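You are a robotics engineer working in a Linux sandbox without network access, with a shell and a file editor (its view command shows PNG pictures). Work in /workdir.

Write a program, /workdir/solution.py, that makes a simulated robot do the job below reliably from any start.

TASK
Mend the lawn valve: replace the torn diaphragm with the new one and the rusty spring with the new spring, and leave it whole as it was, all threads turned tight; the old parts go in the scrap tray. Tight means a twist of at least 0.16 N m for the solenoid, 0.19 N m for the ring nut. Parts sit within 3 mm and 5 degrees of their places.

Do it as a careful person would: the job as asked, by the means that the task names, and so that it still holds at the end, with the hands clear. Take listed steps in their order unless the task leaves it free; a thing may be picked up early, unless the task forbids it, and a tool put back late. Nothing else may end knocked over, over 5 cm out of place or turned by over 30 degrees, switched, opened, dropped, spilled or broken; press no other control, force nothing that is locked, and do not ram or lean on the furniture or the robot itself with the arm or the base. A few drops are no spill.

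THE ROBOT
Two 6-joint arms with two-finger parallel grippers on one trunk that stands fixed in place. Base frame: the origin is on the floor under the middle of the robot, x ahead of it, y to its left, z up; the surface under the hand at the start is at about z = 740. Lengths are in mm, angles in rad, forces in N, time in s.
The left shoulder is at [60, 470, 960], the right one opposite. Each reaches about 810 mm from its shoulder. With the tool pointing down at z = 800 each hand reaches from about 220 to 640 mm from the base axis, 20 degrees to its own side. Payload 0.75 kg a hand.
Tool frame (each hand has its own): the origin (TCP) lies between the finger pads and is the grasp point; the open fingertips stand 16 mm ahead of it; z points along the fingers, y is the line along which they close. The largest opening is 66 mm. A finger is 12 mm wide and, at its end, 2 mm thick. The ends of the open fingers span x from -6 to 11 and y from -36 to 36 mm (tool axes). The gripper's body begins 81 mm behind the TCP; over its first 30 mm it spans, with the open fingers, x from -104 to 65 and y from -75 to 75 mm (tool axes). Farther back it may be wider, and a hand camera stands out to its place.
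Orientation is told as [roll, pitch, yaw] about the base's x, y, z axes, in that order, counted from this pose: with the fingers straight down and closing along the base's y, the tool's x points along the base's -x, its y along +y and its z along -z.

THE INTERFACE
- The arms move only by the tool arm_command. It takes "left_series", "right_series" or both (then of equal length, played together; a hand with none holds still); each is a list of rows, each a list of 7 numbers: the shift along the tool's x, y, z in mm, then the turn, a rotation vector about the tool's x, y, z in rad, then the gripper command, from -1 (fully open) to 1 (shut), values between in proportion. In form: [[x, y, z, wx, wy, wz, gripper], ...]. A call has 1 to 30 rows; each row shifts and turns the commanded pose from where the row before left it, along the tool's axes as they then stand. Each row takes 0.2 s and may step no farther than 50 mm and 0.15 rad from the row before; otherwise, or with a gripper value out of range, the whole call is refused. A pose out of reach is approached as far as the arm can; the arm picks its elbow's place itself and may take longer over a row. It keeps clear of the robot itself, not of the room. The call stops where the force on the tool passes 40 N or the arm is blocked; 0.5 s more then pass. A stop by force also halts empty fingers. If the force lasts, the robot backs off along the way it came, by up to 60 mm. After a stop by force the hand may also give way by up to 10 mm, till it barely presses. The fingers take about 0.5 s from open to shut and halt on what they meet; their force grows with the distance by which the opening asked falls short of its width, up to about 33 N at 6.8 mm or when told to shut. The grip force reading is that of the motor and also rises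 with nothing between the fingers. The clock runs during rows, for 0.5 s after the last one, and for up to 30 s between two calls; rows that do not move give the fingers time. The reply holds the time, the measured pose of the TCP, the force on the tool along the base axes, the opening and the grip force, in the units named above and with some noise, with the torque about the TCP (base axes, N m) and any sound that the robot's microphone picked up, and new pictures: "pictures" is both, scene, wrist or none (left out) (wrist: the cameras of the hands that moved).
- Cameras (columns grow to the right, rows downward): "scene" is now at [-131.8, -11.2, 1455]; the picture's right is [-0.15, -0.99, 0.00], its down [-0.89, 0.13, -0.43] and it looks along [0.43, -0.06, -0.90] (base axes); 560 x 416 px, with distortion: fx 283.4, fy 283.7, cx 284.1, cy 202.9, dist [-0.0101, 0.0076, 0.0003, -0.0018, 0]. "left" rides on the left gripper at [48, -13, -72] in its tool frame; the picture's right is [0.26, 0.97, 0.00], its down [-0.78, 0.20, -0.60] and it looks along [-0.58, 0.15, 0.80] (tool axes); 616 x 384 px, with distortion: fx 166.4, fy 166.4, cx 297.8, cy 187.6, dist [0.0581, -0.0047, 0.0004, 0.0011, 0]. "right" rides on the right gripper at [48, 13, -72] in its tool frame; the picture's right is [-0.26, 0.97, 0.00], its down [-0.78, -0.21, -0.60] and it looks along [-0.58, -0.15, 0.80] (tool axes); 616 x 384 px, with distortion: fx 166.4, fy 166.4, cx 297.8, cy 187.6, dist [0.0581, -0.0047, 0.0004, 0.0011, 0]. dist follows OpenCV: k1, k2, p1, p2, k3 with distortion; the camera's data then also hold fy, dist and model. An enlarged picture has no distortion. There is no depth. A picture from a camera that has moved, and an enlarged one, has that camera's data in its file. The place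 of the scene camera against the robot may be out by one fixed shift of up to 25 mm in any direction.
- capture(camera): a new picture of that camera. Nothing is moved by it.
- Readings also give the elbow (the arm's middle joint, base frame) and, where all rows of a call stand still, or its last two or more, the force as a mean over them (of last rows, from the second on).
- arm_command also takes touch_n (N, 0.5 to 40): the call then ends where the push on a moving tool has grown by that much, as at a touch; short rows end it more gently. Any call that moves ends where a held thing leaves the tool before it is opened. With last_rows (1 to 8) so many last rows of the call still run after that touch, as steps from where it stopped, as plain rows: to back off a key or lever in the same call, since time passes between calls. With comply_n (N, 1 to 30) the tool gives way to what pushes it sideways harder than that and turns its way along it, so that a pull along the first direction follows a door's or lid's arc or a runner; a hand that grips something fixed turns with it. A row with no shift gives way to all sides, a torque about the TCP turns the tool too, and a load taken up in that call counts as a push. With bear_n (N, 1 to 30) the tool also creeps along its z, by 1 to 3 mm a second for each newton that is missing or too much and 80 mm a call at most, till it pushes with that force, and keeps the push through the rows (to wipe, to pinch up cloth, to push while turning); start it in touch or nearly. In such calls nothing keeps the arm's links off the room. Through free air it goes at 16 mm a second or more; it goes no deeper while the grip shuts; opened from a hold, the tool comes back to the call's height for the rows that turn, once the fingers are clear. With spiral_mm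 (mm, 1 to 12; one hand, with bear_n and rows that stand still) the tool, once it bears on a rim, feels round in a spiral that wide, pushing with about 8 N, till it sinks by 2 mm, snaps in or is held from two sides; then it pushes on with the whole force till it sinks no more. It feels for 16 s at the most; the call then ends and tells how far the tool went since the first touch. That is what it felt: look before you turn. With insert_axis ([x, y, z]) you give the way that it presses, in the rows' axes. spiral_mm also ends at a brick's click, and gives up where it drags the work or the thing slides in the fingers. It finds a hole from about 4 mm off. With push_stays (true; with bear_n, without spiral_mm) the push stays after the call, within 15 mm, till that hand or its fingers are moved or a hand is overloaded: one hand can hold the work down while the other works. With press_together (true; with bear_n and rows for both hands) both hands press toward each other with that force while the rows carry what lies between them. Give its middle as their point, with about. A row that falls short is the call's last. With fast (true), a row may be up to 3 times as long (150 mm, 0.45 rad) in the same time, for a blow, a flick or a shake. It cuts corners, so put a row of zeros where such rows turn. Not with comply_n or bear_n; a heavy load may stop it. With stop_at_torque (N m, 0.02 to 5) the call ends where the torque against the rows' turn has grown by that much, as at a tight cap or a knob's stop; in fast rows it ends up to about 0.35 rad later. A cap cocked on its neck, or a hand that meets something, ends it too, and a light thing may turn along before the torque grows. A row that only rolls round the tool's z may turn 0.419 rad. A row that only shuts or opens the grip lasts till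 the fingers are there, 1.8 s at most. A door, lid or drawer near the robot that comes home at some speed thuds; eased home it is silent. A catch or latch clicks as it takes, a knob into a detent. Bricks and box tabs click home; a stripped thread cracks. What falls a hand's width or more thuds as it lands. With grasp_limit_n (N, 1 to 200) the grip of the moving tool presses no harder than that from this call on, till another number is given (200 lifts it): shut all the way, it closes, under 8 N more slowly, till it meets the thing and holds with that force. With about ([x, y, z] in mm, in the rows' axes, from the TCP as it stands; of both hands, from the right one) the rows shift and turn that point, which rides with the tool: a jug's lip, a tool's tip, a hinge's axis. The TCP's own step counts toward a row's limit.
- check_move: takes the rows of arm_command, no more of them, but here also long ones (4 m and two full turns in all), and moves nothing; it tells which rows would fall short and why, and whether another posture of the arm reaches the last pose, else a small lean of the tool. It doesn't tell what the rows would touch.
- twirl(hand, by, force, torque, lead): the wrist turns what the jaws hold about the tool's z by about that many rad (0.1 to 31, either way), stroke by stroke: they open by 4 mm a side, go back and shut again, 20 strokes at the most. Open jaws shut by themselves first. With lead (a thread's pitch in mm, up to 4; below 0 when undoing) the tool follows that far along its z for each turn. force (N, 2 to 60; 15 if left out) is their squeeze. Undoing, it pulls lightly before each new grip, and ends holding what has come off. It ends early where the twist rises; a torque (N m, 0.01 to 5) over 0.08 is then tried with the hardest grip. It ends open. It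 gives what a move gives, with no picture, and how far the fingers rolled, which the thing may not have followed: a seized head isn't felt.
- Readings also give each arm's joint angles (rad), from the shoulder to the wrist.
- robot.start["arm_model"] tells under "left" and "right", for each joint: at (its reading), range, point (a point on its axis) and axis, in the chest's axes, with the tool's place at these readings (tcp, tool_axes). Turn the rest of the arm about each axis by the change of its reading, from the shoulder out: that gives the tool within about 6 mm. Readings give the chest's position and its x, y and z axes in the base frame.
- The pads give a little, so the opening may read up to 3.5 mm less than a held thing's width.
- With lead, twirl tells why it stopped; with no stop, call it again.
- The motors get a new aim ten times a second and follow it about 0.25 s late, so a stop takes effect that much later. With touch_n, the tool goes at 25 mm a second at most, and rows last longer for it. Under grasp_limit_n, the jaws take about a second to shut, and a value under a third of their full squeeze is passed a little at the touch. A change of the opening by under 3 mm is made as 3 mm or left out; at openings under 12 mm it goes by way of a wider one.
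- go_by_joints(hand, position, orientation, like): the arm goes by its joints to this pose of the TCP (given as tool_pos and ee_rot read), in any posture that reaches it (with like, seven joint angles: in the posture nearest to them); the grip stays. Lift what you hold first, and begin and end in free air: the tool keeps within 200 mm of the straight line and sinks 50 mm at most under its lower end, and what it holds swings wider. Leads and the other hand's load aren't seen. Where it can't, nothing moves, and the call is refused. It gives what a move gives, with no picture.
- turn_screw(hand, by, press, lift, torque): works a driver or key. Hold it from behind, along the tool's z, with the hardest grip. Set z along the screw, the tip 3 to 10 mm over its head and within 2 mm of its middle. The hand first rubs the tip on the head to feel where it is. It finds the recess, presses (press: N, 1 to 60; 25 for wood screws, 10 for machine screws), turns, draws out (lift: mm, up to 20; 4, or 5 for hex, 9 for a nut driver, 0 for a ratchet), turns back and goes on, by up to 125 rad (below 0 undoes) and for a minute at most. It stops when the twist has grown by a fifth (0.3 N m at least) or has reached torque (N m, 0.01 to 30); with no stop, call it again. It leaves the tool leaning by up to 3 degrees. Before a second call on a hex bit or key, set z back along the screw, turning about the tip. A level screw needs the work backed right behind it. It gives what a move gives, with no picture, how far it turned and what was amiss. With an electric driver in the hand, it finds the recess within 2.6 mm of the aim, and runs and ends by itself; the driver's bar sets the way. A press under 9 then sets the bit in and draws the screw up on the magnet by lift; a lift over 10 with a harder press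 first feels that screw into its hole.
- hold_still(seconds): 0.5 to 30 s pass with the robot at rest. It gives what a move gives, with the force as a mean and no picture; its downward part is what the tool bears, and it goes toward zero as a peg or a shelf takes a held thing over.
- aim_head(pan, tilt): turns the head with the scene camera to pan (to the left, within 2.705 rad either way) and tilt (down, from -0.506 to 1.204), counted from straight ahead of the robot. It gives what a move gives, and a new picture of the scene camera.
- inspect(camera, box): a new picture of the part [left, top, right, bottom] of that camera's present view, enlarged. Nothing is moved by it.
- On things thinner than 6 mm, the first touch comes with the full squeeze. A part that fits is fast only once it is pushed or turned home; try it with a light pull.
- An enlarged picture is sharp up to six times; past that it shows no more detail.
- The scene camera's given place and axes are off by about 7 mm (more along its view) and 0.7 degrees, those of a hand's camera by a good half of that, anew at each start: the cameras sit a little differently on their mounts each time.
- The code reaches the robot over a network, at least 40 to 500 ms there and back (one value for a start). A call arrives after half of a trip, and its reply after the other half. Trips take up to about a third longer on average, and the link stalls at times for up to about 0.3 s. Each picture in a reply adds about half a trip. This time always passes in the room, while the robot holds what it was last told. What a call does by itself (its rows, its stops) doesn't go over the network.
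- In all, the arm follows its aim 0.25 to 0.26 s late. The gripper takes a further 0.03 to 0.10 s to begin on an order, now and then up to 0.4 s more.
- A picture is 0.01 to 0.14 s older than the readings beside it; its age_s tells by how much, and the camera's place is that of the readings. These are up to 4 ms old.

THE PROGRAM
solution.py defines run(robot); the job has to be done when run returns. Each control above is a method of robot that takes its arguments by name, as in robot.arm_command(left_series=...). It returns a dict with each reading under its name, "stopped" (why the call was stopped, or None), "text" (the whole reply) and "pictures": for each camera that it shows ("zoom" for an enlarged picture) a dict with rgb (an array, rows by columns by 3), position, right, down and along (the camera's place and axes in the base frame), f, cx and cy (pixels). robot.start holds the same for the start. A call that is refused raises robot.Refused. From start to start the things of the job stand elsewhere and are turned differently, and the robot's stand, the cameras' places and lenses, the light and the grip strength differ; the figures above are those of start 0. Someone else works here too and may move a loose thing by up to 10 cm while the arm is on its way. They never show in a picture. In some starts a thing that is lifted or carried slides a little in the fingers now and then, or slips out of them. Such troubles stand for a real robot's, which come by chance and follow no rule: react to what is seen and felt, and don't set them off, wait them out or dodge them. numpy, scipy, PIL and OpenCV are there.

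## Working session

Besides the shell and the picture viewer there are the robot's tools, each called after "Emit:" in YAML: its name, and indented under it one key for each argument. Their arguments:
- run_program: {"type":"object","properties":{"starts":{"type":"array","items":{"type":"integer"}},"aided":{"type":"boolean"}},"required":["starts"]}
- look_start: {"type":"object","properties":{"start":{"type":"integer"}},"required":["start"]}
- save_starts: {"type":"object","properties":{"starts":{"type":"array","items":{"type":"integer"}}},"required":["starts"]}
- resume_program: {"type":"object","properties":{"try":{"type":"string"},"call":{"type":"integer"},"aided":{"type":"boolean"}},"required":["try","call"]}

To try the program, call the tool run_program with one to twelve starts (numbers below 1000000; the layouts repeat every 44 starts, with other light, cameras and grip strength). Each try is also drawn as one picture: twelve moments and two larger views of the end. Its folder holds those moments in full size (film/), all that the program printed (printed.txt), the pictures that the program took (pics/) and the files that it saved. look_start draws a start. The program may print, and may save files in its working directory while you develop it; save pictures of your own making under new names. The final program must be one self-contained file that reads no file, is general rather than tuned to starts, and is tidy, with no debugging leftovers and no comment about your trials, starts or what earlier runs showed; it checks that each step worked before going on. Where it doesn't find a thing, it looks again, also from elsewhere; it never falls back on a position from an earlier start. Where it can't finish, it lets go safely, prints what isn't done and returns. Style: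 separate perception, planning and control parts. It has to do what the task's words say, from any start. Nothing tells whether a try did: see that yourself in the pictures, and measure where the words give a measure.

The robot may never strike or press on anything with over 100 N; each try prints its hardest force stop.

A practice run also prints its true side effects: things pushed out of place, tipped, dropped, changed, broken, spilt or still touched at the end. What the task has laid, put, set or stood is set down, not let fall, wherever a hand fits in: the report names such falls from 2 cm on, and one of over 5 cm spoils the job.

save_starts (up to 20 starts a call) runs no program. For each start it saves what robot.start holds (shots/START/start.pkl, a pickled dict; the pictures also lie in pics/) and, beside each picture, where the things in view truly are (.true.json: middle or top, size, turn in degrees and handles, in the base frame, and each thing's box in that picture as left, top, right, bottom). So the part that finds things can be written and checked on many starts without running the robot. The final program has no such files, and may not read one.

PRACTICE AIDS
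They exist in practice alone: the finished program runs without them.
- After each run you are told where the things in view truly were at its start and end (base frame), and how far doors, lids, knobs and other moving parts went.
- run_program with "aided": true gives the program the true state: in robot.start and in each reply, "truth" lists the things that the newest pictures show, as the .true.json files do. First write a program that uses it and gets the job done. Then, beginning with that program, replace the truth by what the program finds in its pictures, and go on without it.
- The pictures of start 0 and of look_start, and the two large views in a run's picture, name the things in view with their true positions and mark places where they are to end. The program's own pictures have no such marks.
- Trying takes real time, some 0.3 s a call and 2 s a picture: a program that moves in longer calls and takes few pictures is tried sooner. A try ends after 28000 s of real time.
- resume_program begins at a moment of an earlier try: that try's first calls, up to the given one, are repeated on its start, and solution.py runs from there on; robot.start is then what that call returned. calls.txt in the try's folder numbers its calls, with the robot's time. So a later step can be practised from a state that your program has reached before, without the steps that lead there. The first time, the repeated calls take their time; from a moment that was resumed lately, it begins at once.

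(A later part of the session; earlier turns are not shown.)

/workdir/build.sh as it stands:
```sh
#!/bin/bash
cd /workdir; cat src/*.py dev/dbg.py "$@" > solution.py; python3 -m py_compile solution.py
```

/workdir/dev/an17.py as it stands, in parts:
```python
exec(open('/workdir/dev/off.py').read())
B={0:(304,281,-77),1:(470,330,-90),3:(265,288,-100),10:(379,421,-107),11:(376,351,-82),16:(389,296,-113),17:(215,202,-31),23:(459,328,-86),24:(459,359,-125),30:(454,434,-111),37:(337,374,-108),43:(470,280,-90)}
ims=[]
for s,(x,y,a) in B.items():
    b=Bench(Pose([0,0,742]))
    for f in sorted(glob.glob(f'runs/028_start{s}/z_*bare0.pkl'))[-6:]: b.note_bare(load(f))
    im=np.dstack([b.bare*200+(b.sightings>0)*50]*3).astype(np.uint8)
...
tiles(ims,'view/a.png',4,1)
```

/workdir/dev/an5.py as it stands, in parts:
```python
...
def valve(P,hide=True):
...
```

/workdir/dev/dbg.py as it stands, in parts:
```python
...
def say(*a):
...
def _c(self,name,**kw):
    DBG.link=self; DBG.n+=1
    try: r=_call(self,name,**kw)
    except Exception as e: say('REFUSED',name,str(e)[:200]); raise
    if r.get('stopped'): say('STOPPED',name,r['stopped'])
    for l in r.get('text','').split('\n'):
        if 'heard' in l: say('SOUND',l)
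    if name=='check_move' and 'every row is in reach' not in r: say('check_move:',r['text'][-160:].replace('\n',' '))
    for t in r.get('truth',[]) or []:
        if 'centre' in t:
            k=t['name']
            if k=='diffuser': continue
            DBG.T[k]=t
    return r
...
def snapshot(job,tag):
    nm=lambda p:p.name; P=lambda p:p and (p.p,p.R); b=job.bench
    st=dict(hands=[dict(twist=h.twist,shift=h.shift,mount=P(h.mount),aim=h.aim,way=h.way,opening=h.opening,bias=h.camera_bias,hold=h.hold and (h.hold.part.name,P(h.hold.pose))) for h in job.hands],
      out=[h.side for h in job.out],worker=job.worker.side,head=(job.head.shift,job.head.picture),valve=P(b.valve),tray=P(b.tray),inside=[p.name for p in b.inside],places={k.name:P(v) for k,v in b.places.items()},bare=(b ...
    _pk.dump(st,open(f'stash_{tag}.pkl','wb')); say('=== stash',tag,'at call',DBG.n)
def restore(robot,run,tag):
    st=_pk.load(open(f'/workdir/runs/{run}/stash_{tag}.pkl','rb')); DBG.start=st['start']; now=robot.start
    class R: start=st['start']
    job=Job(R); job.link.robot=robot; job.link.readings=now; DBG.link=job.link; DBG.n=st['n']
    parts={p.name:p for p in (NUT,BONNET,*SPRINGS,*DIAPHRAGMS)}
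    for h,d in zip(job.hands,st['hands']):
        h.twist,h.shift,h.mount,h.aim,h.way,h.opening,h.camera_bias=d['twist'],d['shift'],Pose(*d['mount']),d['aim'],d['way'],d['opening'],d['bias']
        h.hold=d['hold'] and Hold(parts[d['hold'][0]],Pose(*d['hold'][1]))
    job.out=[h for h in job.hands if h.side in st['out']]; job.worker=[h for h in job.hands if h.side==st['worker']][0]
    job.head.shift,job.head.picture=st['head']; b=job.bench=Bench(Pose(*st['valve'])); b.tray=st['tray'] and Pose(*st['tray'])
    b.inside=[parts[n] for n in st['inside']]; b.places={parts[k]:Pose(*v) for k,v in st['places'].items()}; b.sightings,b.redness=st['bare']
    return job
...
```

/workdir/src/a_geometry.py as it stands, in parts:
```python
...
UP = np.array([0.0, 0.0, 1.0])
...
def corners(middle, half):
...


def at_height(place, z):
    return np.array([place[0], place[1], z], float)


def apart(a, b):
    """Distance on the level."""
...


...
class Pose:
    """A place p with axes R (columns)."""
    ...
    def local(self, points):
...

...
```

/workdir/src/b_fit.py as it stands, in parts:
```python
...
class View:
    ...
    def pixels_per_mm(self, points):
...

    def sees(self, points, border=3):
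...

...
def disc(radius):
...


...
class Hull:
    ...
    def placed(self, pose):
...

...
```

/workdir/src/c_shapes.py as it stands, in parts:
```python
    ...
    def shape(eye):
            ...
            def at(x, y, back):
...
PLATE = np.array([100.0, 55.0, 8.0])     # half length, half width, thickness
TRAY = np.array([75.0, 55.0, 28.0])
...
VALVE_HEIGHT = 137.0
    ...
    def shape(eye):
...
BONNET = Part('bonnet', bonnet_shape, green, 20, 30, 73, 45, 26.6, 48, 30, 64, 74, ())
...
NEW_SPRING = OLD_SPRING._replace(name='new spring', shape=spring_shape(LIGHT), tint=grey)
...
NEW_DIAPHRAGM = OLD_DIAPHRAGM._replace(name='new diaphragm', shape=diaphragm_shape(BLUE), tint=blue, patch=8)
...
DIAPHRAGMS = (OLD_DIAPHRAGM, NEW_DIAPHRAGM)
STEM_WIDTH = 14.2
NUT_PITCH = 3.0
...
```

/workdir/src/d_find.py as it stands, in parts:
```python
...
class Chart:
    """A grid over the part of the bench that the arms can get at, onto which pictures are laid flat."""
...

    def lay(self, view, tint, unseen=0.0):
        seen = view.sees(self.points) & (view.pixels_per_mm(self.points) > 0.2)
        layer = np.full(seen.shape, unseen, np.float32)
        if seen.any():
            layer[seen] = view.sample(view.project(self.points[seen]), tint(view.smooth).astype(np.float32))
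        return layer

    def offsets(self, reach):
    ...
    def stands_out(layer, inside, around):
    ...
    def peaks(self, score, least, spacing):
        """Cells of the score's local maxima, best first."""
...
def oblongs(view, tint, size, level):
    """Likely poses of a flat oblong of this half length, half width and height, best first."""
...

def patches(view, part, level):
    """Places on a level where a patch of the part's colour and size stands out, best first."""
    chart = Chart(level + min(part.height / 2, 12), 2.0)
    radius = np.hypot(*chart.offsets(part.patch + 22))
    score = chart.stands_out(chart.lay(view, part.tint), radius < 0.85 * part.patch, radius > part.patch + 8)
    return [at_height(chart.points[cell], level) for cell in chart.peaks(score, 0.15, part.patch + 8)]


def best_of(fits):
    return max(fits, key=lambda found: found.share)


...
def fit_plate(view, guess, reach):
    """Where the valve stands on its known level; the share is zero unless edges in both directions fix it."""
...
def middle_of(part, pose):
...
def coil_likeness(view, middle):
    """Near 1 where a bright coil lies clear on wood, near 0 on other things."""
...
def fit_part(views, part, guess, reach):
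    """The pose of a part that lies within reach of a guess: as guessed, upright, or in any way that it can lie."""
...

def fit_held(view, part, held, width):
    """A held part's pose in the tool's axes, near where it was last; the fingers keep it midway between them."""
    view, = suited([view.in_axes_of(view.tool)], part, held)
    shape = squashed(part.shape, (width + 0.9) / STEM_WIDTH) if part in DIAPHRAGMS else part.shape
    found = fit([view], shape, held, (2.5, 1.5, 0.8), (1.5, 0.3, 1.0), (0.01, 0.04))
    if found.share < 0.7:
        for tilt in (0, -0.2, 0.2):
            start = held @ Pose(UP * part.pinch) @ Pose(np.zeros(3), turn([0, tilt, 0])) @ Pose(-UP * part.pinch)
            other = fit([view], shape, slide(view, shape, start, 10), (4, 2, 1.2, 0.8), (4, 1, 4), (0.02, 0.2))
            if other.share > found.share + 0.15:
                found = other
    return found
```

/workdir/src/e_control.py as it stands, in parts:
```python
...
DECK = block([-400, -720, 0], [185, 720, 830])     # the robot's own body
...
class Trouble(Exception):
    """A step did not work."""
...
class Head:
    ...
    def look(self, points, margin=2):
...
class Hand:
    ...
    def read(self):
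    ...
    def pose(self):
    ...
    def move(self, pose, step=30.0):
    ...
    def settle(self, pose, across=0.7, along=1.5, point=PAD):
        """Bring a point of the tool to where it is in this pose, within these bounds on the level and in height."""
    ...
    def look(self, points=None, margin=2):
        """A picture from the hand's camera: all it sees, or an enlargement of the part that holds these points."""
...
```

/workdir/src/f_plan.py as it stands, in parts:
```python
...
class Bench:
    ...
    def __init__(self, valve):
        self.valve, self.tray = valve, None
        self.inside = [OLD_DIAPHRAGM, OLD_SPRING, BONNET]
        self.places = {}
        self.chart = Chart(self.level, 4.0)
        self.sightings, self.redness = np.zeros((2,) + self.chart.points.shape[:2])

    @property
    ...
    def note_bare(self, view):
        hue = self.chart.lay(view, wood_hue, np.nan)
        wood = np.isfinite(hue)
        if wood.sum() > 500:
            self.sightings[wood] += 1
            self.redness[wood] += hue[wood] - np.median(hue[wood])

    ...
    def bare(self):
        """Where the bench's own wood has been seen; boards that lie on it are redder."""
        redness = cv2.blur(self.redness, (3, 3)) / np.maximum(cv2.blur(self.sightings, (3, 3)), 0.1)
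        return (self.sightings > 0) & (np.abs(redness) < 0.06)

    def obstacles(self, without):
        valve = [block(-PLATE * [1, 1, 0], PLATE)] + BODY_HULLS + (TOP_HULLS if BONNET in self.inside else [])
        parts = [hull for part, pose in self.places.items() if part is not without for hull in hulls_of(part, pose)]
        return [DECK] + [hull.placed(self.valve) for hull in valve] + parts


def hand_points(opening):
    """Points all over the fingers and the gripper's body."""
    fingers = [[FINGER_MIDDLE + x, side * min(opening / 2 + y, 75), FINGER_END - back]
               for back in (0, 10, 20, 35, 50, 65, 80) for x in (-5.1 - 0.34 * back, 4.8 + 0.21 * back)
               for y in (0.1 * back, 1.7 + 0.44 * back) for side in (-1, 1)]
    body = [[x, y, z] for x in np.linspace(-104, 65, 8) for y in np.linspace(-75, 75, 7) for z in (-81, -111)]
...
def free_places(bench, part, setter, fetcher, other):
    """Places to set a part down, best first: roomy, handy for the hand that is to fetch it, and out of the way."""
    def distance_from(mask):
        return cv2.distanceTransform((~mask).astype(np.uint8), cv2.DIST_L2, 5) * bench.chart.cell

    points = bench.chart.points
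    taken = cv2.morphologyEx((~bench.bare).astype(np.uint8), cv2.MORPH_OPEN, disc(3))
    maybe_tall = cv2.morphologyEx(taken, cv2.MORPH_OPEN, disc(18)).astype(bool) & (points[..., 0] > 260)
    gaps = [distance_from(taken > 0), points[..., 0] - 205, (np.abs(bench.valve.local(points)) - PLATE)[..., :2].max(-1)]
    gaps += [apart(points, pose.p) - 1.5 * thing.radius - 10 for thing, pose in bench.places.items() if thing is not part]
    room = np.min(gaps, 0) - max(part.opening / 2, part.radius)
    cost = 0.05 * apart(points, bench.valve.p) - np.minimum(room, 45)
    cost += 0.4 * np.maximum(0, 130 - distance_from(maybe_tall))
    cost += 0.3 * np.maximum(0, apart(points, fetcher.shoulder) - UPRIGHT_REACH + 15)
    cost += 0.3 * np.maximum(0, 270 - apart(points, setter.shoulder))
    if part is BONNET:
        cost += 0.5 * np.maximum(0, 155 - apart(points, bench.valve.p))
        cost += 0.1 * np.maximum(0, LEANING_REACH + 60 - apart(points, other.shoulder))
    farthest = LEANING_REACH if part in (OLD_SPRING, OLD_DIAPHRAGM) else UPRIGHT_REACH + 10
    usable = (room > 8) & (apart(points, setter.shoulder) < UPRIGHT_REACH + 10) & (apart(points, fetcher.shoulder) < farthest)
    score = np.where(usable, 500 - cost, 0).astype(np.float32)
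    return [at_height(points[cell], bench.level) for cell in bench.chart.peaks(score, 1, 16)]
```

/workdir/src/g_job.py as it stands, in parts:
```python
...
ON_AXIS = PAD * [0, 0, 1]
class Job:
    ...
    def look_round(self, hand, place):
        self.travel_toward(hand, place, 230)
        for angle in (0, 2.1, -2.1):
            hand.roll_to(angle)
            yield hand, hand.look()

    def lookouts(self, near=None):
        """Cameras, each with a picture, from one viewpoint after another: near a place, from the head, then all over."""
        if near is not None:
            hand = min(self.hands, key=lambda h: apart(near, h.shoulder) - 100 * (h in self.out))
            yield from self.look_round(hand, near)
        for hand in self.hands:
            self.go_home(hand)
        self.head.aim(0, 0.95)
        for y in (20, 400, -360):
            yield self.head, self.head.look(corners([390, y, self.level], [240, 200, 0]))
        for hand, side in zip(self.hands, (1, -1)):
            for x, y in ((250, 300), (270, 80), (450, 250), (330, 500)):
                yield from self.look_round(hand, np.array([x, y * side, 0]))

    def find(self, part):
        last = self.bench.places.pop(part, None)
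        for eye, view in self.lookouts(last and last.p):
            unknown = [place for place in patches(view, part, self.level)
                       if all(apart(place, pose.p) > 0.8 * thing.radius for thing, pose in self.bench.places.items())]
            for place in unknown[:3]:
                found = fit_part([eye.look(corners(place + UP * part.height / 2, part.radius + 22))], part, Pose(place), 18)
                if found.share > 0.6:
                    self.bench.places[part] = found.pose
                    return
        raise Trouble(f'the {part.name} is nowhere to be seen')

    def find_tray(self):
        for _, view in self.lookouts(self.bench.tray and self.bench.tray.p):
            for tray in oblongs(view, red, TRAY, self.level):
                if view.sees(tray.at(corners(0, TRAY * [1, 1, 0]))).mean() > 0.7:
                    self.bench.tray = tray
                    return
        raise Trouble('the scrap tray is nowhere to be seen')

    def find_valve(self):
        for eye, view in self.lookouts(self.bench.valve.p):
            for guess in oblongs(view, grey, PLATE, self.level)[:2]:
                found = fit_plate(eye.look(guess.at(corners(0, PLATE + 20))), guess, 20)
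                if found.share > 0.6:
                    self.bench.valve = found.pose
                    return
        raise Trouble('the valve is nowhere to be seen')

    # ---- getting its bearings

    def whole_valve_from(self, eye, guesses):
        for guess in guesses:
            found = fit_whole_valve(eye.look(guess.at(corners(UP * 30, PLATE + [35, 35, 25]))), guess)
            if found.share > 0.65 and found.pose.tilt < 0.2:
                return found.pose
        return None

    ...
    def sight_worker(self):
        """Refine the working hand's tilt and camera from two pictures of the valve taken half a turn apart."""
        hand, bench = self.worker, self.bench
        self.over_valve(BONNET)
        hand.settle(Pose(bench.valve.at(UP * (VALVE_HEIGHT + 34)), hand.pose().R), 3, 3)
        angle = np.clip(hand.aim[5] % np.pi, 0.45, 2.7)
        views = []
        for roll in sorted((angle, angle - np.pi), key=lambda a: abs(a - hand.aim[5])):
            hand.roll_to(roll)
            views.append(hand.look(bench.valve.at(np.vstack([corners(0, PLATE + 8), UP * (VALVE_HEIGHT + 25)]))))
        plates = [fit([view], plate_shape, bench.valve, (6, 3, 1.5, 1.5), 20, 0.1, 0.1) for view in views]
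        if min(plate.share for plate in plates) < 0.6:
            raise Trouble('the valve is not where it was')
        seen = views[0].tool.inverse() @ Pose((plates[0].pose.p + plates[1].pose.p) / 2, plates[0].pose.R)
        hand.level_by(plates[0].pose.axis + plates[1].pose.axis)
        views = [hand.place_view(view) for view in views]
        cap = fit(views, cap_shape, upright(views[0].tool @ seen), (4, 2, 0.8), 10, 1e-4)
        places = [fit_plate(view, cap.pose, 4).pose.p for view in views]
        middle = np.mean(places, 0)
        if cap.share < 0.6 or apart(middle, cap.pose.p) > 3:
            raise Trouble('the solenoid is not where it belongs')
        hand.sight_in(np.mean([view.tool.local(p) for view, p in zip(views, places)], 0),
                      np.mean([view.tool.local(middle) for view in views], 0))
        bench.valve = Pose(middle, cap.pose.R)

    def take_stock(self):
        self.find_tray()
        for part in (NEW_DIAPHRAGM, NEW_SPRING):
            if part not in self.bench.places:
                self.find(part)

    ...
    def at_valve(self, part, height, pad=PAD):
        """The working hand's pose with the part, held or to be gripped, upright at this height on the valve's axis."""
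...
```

View /workdir/view/a.png

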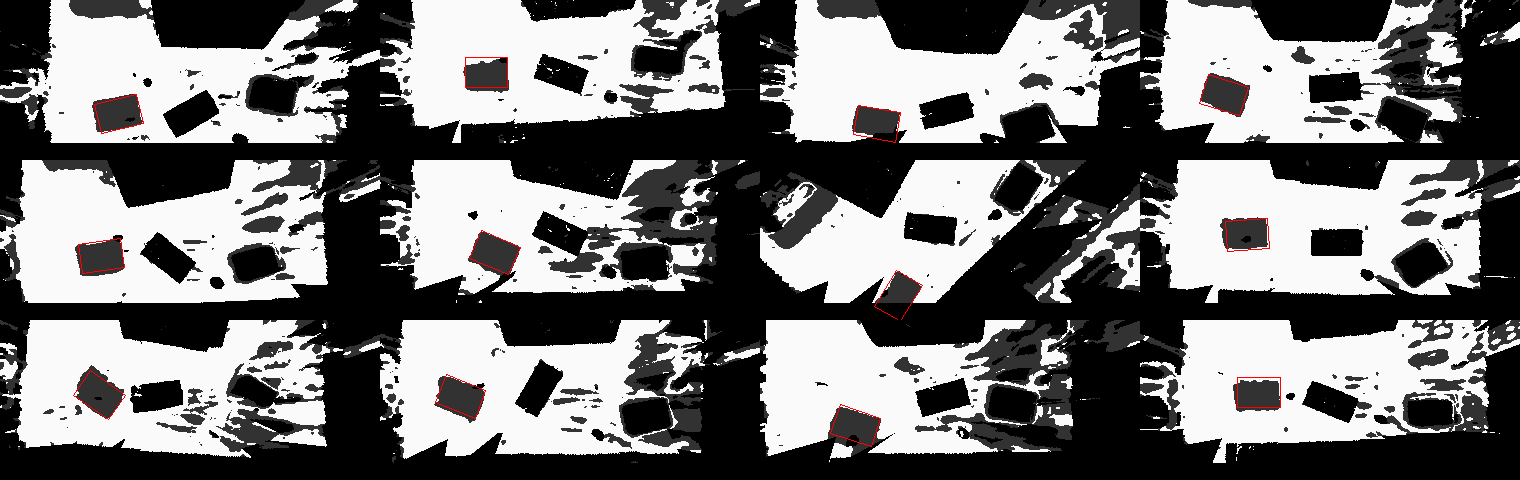

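```bash
cd /workdir && python3 - <<'E'
p='src/f_plan.py'; s=open(p).read()
s=s.replace('''        redness = cv2.blur(self.redness, (3, 3)) / np.maximum(cv2.blur(self.sightings, (3, 3)), 0.1)
        return (self.sightings > 0) & (np.abs(redness) < 0.06)
''','''        redness = cv2.blur(self.redness, (5, 5)) / np.maximum(cv2.blur(self.sightings, (5, 5)), 0.1)
        boards = cv2.dilate(cv2.erode((redness > 0.06).astype(np.uint8), disc(6)), disc(10))
        return (self.sightings > 0) & (boards == 0)
''')
open(p,'w').write(s)
E
python3 dev/an17.py
```

```text
(no output)
```

View /workdir/view/a.png

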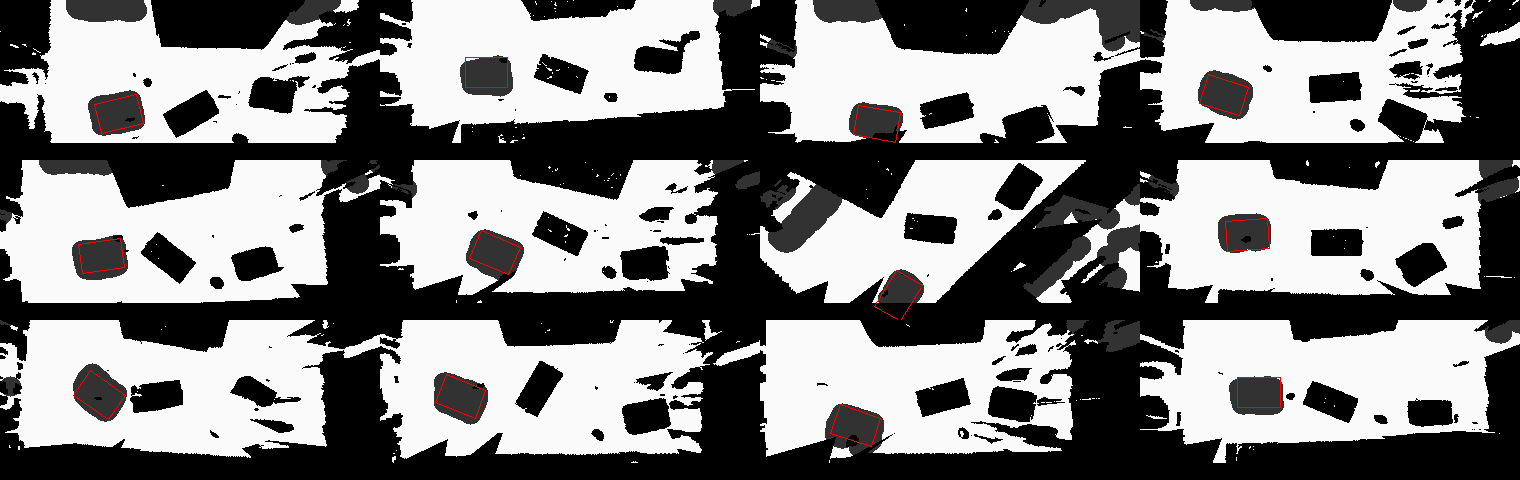

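```bash
cd /workdir && python3 - <<'E'
p='src/f_plan.py'; s=open(p).read()
s=s.replace('''        self.sightings, self.redness = np.zeros((2,) + self.chart.points.shape[:2])
''','''        self.looks, self.sightings, self.redness = np.zeros((3,) + self.chart.points.shape[:2])
''')
s=s.replace('''        if wood.sum() > 500:
''','''        if wood.sum() > 500:
            self.looks += self.chart.seen(view)
''')
s=s.replace("return (self.sightings > 0) & (boards == 0)","return (self.sightings > 0.45 * self.looks) & (boards == 0)")
s=s.replace('''    gaps = [distance_from(taken > 0), points[..., 0] - 205, (np.abs(bench.valve.local(points)) - PLATE)[..., :2].max(-1)]
''','''    gaps = [distance_from(taken > 0), points[..., 0] - 215]
    gaps += [(np.abs(pose.local(points)) - size)[..., :2].max(-1) for pose, size in ((bench.valve, PLATE), (bench.tray, TRAY))]
''')
s=s.replace('''        return [DECK] + [hull.placed(self.valve) for hull in valve] + parts
''','''        return [DECK] + [hull.placed(self.valve) for hull in valve] + parts

    def is_taken(self, place, part):
        """Whether what is seen at a place is known to be something other than this part."""
        if part in SPARES and (np.abs(self.tray.local(place)) < TRAY)[:2].all():
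            return True
        return any(apart(place, pose.p) < 0.8 * thing.radius for thing, pose in self.places.items())
''')
open(p,'w').write(s)
p='src/c_shapes.py'; s=open(p).read()
s=s.replace("STEM_WIDTH =","SPARES = (NEW_DIAPHRAGM, NEW_SPRING)\nSTEM_WIDTH =")
open(p,'w').write(s)
p='src/d_find.py'; s=open(p).read()
s=s.replace('''    def lay(self, view, tint, unseen=0.0):
        seen = view.sees(self.points) & (view.pixels_per_mm(self.points) > 0.2)
''','''    def seen(self, view):
        return view.sees(self.points) & (view.pixels_per_mm(self.points) > 0.2)

    def lay(self, view, tint, unseen=0.0):
        seen = self.seen(view)
''')
a=s.index('def patches'); b=s.index('def best_of')
s=s[:a]+'''def patches(views, part, level):
    """Places on a level where a patch of the part's colour and size stands out, best first."""
    chart = Chart(level + min(part.height / 2, 12), 2.0)
    radius = np.hypot(*chart.offsets(part.patch + 22))
    score = np.max([chart.stands_out(chart.lay(view, part.tint, 0.3), radius < 0.85 * part.patch, radius > part.patch + 8)
                    for view in views], 0)
    return [at_height(chart.points[cell], level) for cell in chart.peaks(score, 0.15, part.patch + 8)]


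'''+s[b:]
s=s.replace('''def fit_held(view''','''def is_convincing(view, part, found):
    if part is NEW_SPRING:
        return found.share > 0.35 and coil_likeness(view, middle_of(part, found.pose)) > 0.35
    return found.share > 0.62


def fit_held(view''')
open(p,'w').write(s)
p='src/g_job.py'; s=open(p).read()
s=s.replace("            yield hand, hand.look()\n","            yield hand, [hand.look()]\n")
s=s.replace('''        for y in (20, 400, -360):
            yield self.head, self.head.look(corners([390, y, self.level], [240, 200, 0]))
''','''        yield self.head, [self.head.look(corners([390, y, self.level], [240, 200, 0])) for y in (20, 400, -360)]
''')
s=s.replace('"""Cameras, each with a picture, from','"""Cameras, each with its pictures, from')
a=s.index('    def find(self'); b=s.index('    # ---- getting its bearings')
s=s[:a]+'''    def find(self, part):
        last = self.bench.places.pop(part, None)
        for eye, views in self.lookouts(last and last.p):
            for place in [p for p in patches(views, part, self.level) if not self.bench.is_taken(p, part)][:3 * len(views)]:
                view = eye.look(corners(place + UP * part.height / 2, part.radius + 22))
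                found = fit_part([view], part, Pose(place), 18)
                if is_convincing(view, part, found):
                    self.bench.places[part] = found.pose
                    return
        raise Trouble(f'the {part.name} is nowhere to be seen')

    def find_tray(self):
        for _, views in self.lookouts(self.bench.tray and self.bench.tray.p):
            for view in views:
                for tray in oblongs(view, red, TRAY, self.level):
                    if view.sees(tray.at(corners(0, TRAY * [1, 1, 0]))).mean() > 0.7:
                        self.bench.tray = tray
                        return
        raise Trouble('the scrap tray is nowhere to be seen')

    def find_valve(self):
        for eye, views in self.lookouts(self.bench.valve.p):
            for guess in [guess for view in views for guess in oblongs(view, grey, PLATE, self.level)[:2]]:
                if apart(guess.p, self.bench.valve.p) < 220:
                    found = fit_plate(eye.look(guess.at(corners(0, PLATE + 20))), guess, 20)
                    if found.share > 0.6:
                        self.bench.valve = found.pose
                        return
        raise Trouble('the valve is nowhere to be seen')

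'''+s[b:]
s=s.replace("for part in (NEW_DIAPHRAGM, NEW_SPRING):\n            if part not in","for part in SPARES:\n            if part not in")
s=s.replace("        hand.settle(Pose(bench.valve.at(UP * (VALVE_HEIGHT + 34)), hand.pose().R), 3, 3)\n","        hand.move(self.at_valve(BONNET, VALVE_HEIGHT + 24 - BONNET.pinch, ON_AXIS))\n")
open(p,'w').write(s)
p='dev/dbg.py'; s=open(p).read()
s=s.replace("bare=(b.sightings,b.redness),","bare=(b.looks,b.sightings,b.redness),").replace("b.sightings,b.redness=st['bare']","b.looks,b.sightings,b.redness=st['bare']")
s=s.replace("say('check_move:',r['text'][-160:].replace('\\n',' '))","say('check_move:',r['text'][r['text'].find('('):][:70].replace('\\n',' '))")
open(p,'w').write(s)
E
python3 dev/an17.py; ./build.sh dev/r0.py
```

```text
(no output)
```

Emit:
run_program:
  starts: [0,11,10,1]
  aided: true

```text
start 0: the program ran to its end; ended at 298 s after 179 calls; force stops 0; side effects: none; picture: runs/029_start0/film.png
truly, at the start (base frame, mm): lawn valve body middle [305.0, -13.0, 775.0], turned -59.0 degrees; new diaphragm middle [427.0, 162.0, 750.0], turned 12.0 degrees; new spring middle [284.0, 215.0, 760.0], turned -118.0 degrees; valve bonnet middle [305.0, -13.0, 823.0], turned -59.0 degrees; solenoid middle [305.0, -13.0, 856.0], turned -59.0 degrees; ring nut middle [305.0, -13.0, 810.0], turned -59.0 degrees; scrap top [379.0, -317.0, 744.0], turned -100.0 degrees; scrap tray middle [379.0, -317.0, 754.0], turned -100.0 degrees; diffuser middle [210.0, -200.0, 752.0], turned -79.0 degrees; valve spares board middle [304.0, 281.0, 744.0], turned -77.0 degrees; leaflet middle [667.0, -93.0, 873.0], turned -90.0 degrees; diffuser middle [410.0, -520.0, 752.0], turned -4.0 degrees
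truly, at the end (base frame, mm): lawn valve body middle [305.0, -13.0, 775.0], turned -59.0 degrees; new diaphragm middle [427.0, 162.0, 750.0], turned 12.0 degrees; new spring middle [284.0, 215.0, 760.0], turned -118.0 degrees; valve bonnet middle [534.0, 225.0, 759.0], turned 59.0 degrees; solenoid middle [534.0, 225.0, 792.0], turned 59.0 degrees; ring nut middle [534.0, 225.0, 750.0], turned -122.0 degrees; torn diaphragm middle [305.0, -12.0, 810.0], turned -59.0 degrees; rusty spring middle [433.0, 2.0, 751.0], turned 115.0 degrees; scrap top [379.0, -317.0, 744.0], turned -100.0 degrees; diffuser middle [410.0, -520.0, 752.0], turned -4.0 degrees; scrap tray middle [379.0, -317.0, 754.0], turned -100.0 degrees; valve spares board middle [304.0, 281.0, 744.0], turned -77.0 degrees; carbon mini cartridge middle [530.0, -560.0, 783.0], turned 10.0 degrees; diffuser middle [210.0, -200.0, 752.0], turned -79.0 degrees
Trying again: neither hand can get at the rusty spring.
Trying again: neither hand can get at the rusty spring.
Trying again: neither hand can get at the rusty spring.
FAILED step 5 scrap the rusty spring Trouble('neither hand can get at the rusty spring')

start 11: the program ran to its end; ended at 222 s after 182 calls; force stops 0; side effects: none; picture: runs/029_start11/film.png
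truly, at the start (base frame, mm): lawn valve body middle [364.0, 81.0, 775.0], turned -130.0 degrees; new diaphragm middle [453.0, 272.0, 756.0], turned -144.0 degrees; new spring middle [400.0, 244.0, 750.0], turned -168.0 degrees; valve bonnet middle [364.0, 81.0, 823.0], turned -130.0 degrees; solenoid middle [364.0, 81.0, 856.0], turned -130.0 degrees; ring nut middle [364.0, 81.0, 810.0], turned -130.0 degrees; scrap top [332.0, -247.0, 744.0], turned -76.0 degrees; diffuser middle [260.0, -100.0, 752.0], turned -79.0 degrees; scrap tray middle [332.0, -247.0, 754.0], turned -76.0 degrees; valve spares board middle [376.0, 351.0, 744.0], turned -82.0 degrees; leaflet middle [694.0, 46.0, 873.0], turned -82.0 degrees; diffuser middle [460.0, -420.0, 752.0], turned -4.0 degrees
truly, at the end (base frame, mm): lawn valve body middle [364.0, 81.0, 775.0], turned -130.0 degrees; new diaphragm middle [453.0, 272.0, 756.0], turned -144.0 degrees; new spring middle [400.0, 244.0, 750.0], turned -168.0 degrees; valve bonnet middle [568.0, 389.0, 759.0], turned -107.0 degrees; solenoid middle [568.0, 389.0, 792.0], turned -107.0 degrees; ring nut middle [568.0, 389.0, 750.0], turned 70.0 degrees; torn diaphragm middle [364.0, 81.0, 810.0], turned -131.0 degrees; rusty spring middle [262.0, -40.0, 751.0], turned -46.0 degrees; scrap top [332.0, -247.0, 744.0], turned -76.0 degrees; diffuser middle [260.0, -100.0, 752.0], turned -79.0 degrees; scrap tray middle [332.0, -247.0, 754.0], turned -76.0 degrees; diffuser middle [460.0, -420.0, 752.0], turned -4.0 degrees; carbon mini cartridge middle [580.0, -460.0, 783.0], turned 10.0 degrees; valve spares board middle [376.0, 351.0, 744.0], turned -82.0 degrees; leaflet middle [694.0, 46.0, 873.0], turned -82.0 degrees
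Trying again: neither hand can get at the rusty spring.
Trying again: neither hand can get at the rusty spring.
Trying again: neither hand can get at the rusty spring.
FAILED step 5 scrap the rusty spring Trouble('neither hand can get at the rusty spring')

start 10: the program ran to its end; ended at 288 s after 268 calls; force stops 0; side effects: none; picture: runs/029_start10/film.png
truly, at the start (base frame, mm): lawn valve body middle [407.0, -16.0, 775.0], turned -86.0 degrees; new diaphragm middle [480.0, 249.0, 750.0], turned -92.0 degrees; new spring middle [489.0, 392.0, 751.0], turned 33.0 degrees; valve bonnet middle [407.0, -16.0, 823.0], turned -86.0 degrees; solenoid middle [407.0, -16.0, 856.0], turned -86.0 degrees; ring nut middle [407.0, -16.0, 810.0], turned -86.0 degrees; scrap top [294.0, -274.0, 744.0], turned -110.0 degrees; diffuser middle [260.0, -100.0, 752.0], turned -79.0 degrees; scrap tray middle [294.0, -274.0, 754.0], turned -110.0 degrees; valve spares board middle [379.0, 421.0, 744.0], turned -107.0 degrees; leaflet middle [690.0, 24.0, 873.0], turned -91.0 degrees
truly, at the end (base frame, mm): lawn valve body middle [407.0, -16.0, 775.0], turned -86.0 degrees; new diaphragm middle [480.0, 249.0, 750.0], turned -92.0 degrees; new spring middle [489.0, 392.0, 751.0], turned 33.0 degrees; valve bonnet middle [459.0, -172.0, 759.0], turned -58.0 degrees; solenoid middle [459.0, -172.0, 792.0], turned -58.0 degrees; ring nut middle [459.0, -172.0, 750.0], turned 119.0 degrees; torn diaphragm middle [292.0, -310.0, 753.0], turned -63.0 degrees; rusty spring middle [313.0, -254.0, 755.0], turned -43.0 degrees; scrap top [303.0, -282.0, 744.0], turned -111.0 degrees; scrap tray middle [303.0, -282.0, 754.0], turned -111.0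 degrees; diffuser middle [460.0, -420.0, 752.0], turned -4.0 degrees; diffuser middle [260.0, -100.0, 752.0], turned -79.0 degrees; valve spares board middle [379.0, 421.0, 744.0], turned -107.0 degrees
Trying again: neither hand can get at the new diaphragm.
Trying again: neither hand can get at the new diaphragm.
Trying again: neither hand can get at the new diaphragm.
FAILED step 7 put in the new diaphragm Trouble('neither hand can get at the new diaphragm')

start 1: the program ran to its end; ended at 334 s after 311 calls; force stops 0; side effects: sv nut is still touched; picture: runs/029_start1/film.png
truly, at the start (base frame, mm): lawn valve body middle [462.0, 32.0, 775.0], turned -113.0 degrees; new diaphragm middle [529.0, 254.0, 758.0], turned -5.0 degrees; new spring middle [375.0, 265.0, 751.0], turned -139.0 degrees; valve bonnet middle [462.0, 32.0, 823.0], turned -113.0 degrees; solenoid middle [462.0, 32.0, 856.0], turned -113.0 degrees; ring nut middle [462.0, 32.0, 810.0], turned -113.0 degrees; scrap top [493.0, -335.0, 744.0], turned -101.0 degrees; diffuser middle [360.0, -150.0, 752.0], turned -79.0 degrees; valve spares board middle [470.0, 330.0, 744.0], turned -90.0 degrees; scrap tray middle [493.0, -335.0, 754.0], turned -101.0 degrees
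truly, at the end (base frame, mm): lawn valve body middle [453.0, 32.0, 775.0], turned -82.0 degrees; new diaphragm middle [529.0, 254.0, 758.0], turned -5.0 degrees; new spring middle [375.0, 265.0, 751.0], turned -139.0 degrees; valve bonnet middle [453.0, 32.0, 823.0], turned -80.0 degrees; solenoid middle [453.0, 32.0, 856.0], turned -80.0 degrees; ring nut middle [453.0, 32.0, 819.0], turned -51.0 degrees; scrap top [493.0, -335.0, 744.0], turned -101.0 degrees; diffuser middle [360.0, -150.0, 752.0], turned -79.0 degrees; valve spares board middle [470.0, 330.0, 744.0], turned -90.0 degrees; leaflet middle [779.0, -61.0, 873.0], turned -88.0 degrees; scrap tray middle [493.0, -335.0, 754.0], turned -101.0 degrees; diffuser middle [560.0, -470.0, 752.0], turned -4.0 degrees
Trying again: the left hand did not get within [ -4.9   4.6 -11.9] mm of its place.
Trying again: the left hand did not get within [-2.3  0.3  2.9] mm of its place.
Trying again: the left arm was stopped: stopped in row 3 (left hand): the held thing left the tool; the commanded pose is now the measured one.
FAILED step 3 unscrew the ring nut Trouble('the left hand did not get within [ 3.8  1.1 -0.1] mm of its place')
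```

```bash
cd /workdir; grep -nE "check_move|grasp|pick|places" runs/029_start0/log.txt | cut -c1-170 | head -12; echo; sed -n '/step 5/,$p' runs/029_start10/log.txt | cut -c1-190 | head -44
```

```text
41:[ 132  212] places bonnet [[532, 232], [440, 52], [336, 508], [344, 136]]
52:[ 158  253] places rusty spring [[428, 16], [244, -80], [256, 132]]
56:[ 168  272] > pick rusty spring right
57:[ 171  278]  grasp right (array([435. ,   6.3, 780.6]), 'tilt', array([0., 0.]), 'roll -1.4') cost 0.35 3 checks
59:[ 177  291]  grasp right None cost 0.43 0 checks
60:[ 179  298]  grasp left None cost 0.55 2 checks
61:[ 179  298]  TROUBLE in pick neither hand can get at the rusty spring
62:[ 179  298] > pick rusty spring right
63:[ 179  298]  grasp right None cost 0.43 0 checks
64:[ 179  298]  grasp left None cost 0.55 0 checks
65:[ 179  298]  TROUBLE in pick neither hand can get at the rusty spring
66:[ 179  298] > pick rusty spring right

[ 185  204] #### step 5 scrap the rusty spring
[ 185  204] > take_out rusty spring
[ 188  208]  plate [408.7 -19.  739.1] d [0.3 0.7] yaw 92.9 share 1.00 94 T[407, -16, 775] y-86.0 t0
[ 190  209]  plate [408.9 -19.5 739.1] d [ 0.2 -0.5] yaw 92.8 share 0.90 70 T[407, -16, 775] y-86.0 t0
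[ 193  214]  gripped right [410.8 -19.7 825.2] tilt [-0.4  0.1] w 19.8 9.5 F [-0.6  0.5 -0.6] M [0.03, -0.07, -0.03] lag [ -3 -13  13  -3  -5   0] q6 -0.87
[ 198  218]  fit_held rusty spring pinch [ 1.4  0.1 10.8] d [-0.4  0.1  1.7] lean 3.8 was 0.1 share 0.80 56 w 19.8 T[406, -18, 917] y-86.0 t0
[ 198  218] > find_tray
[ 201  222] > set_down right 
[ 216  235]  lowered short 6.9 in 10 calls, off [1.9 0.2]
[ 216  235]   right [ 310.1 -248.4  759.7] tilt [-2.5  2.9] w 19.8 10.2 F [-0.4  0.8  9.7] M [-0.04, -0.14, -0.03] lag [ -9   6   3 -10   7  -1] q6 0.07
[ 218  237] === stash 6 at call 218
[ 218  237] #### step 6 scrap the torn diaphragm
[ 218  237] > take_out torn diaphragm
[ 221  243]  plate [408.5 -19.  739.1] d [-0.4  0.5] yaw 92.9 share 1.00 96 T[407, -16, 775] y-86.0 t0
[ 223  244]  plate [408.8 -19.5 739.1] d [ 0.3 -0.5] yaw 92.8 share 0.88 69 T[407, -16, 775] y-86.0 t0
[ 233  253]  settle took 10
[ 242  261]  settle took 9
[ 243  264]  gripped right [412.  -19.4 820.8] tilt [ 0.  -0.1] w 11.2 11.5 F [6.3 8.9 1.7] M [-0.13, -0.01, -0.06] lag [-3 -6 -4  0 12  0] q6 -0.87
[ 247  267]  fit_held torn diaphragm pinch [3.3 0.3 9.6] d [0.2 0.3 0.5] lean 5.5 was -0.1 share 0.68 94 w 11.2 T[404, -20, 905] y-89.0 t5
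[ 247  267] > find_tray
[ 250  271] > set_down right 
[ 262  282]  lowered short 13.2 in 8 calls, off [0.5 0.8]
[ 262  282]   right [ 293.5 -307.3  764.1] tilt [-2.4  4.5] w 12.1 11.1 F [ 0.1  1.4 10.4] M [-0.06, 0.05, -0.04] lag [-11   9   5 -17   7  -9] q6 -0.07
[ 264  284] === stash 7 at call 264
[ 264  284] #### step 7 put in the new diaphragm
[ 264  284] > pick new diaphragm right
[ 264  284]  TROUBLE in pick neither hand can get at the new diaphragm
[ 266  287] > pick new diaphragm right
[ 266  287]  TROUBLE in pick neither hand can get at the new diaphragm
[ 267  288] > pick new diaphragm right
[ 267  288]  TROUBLE in pick neither hand can get at the new diaphragm
[ 268  288] > pick new diaphragm right
[ 268  288]  TROUBLE in pick neither hand can get at the new diaphragm
[ 268  288] apshot(job,k+1)
                             ~~~~~~~~~~~^^^^^^^^^^^^^^
  File "solution.py", line 1610, in attempt
    return action(*arguments)
  File "solution.py", line 1587, in put_in
    hand = self.take(part, self.worker)
  File "solution.py", line 1539, in take
    return self.take_out(part) if part in self.bench.inside else self.pick(part, liked)
                                                                 ~~~~~~~~~^^^^^^^^^^^^^
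  File "solution.py", line 1698, in g
    try: r=f(self,*a,**k)
```

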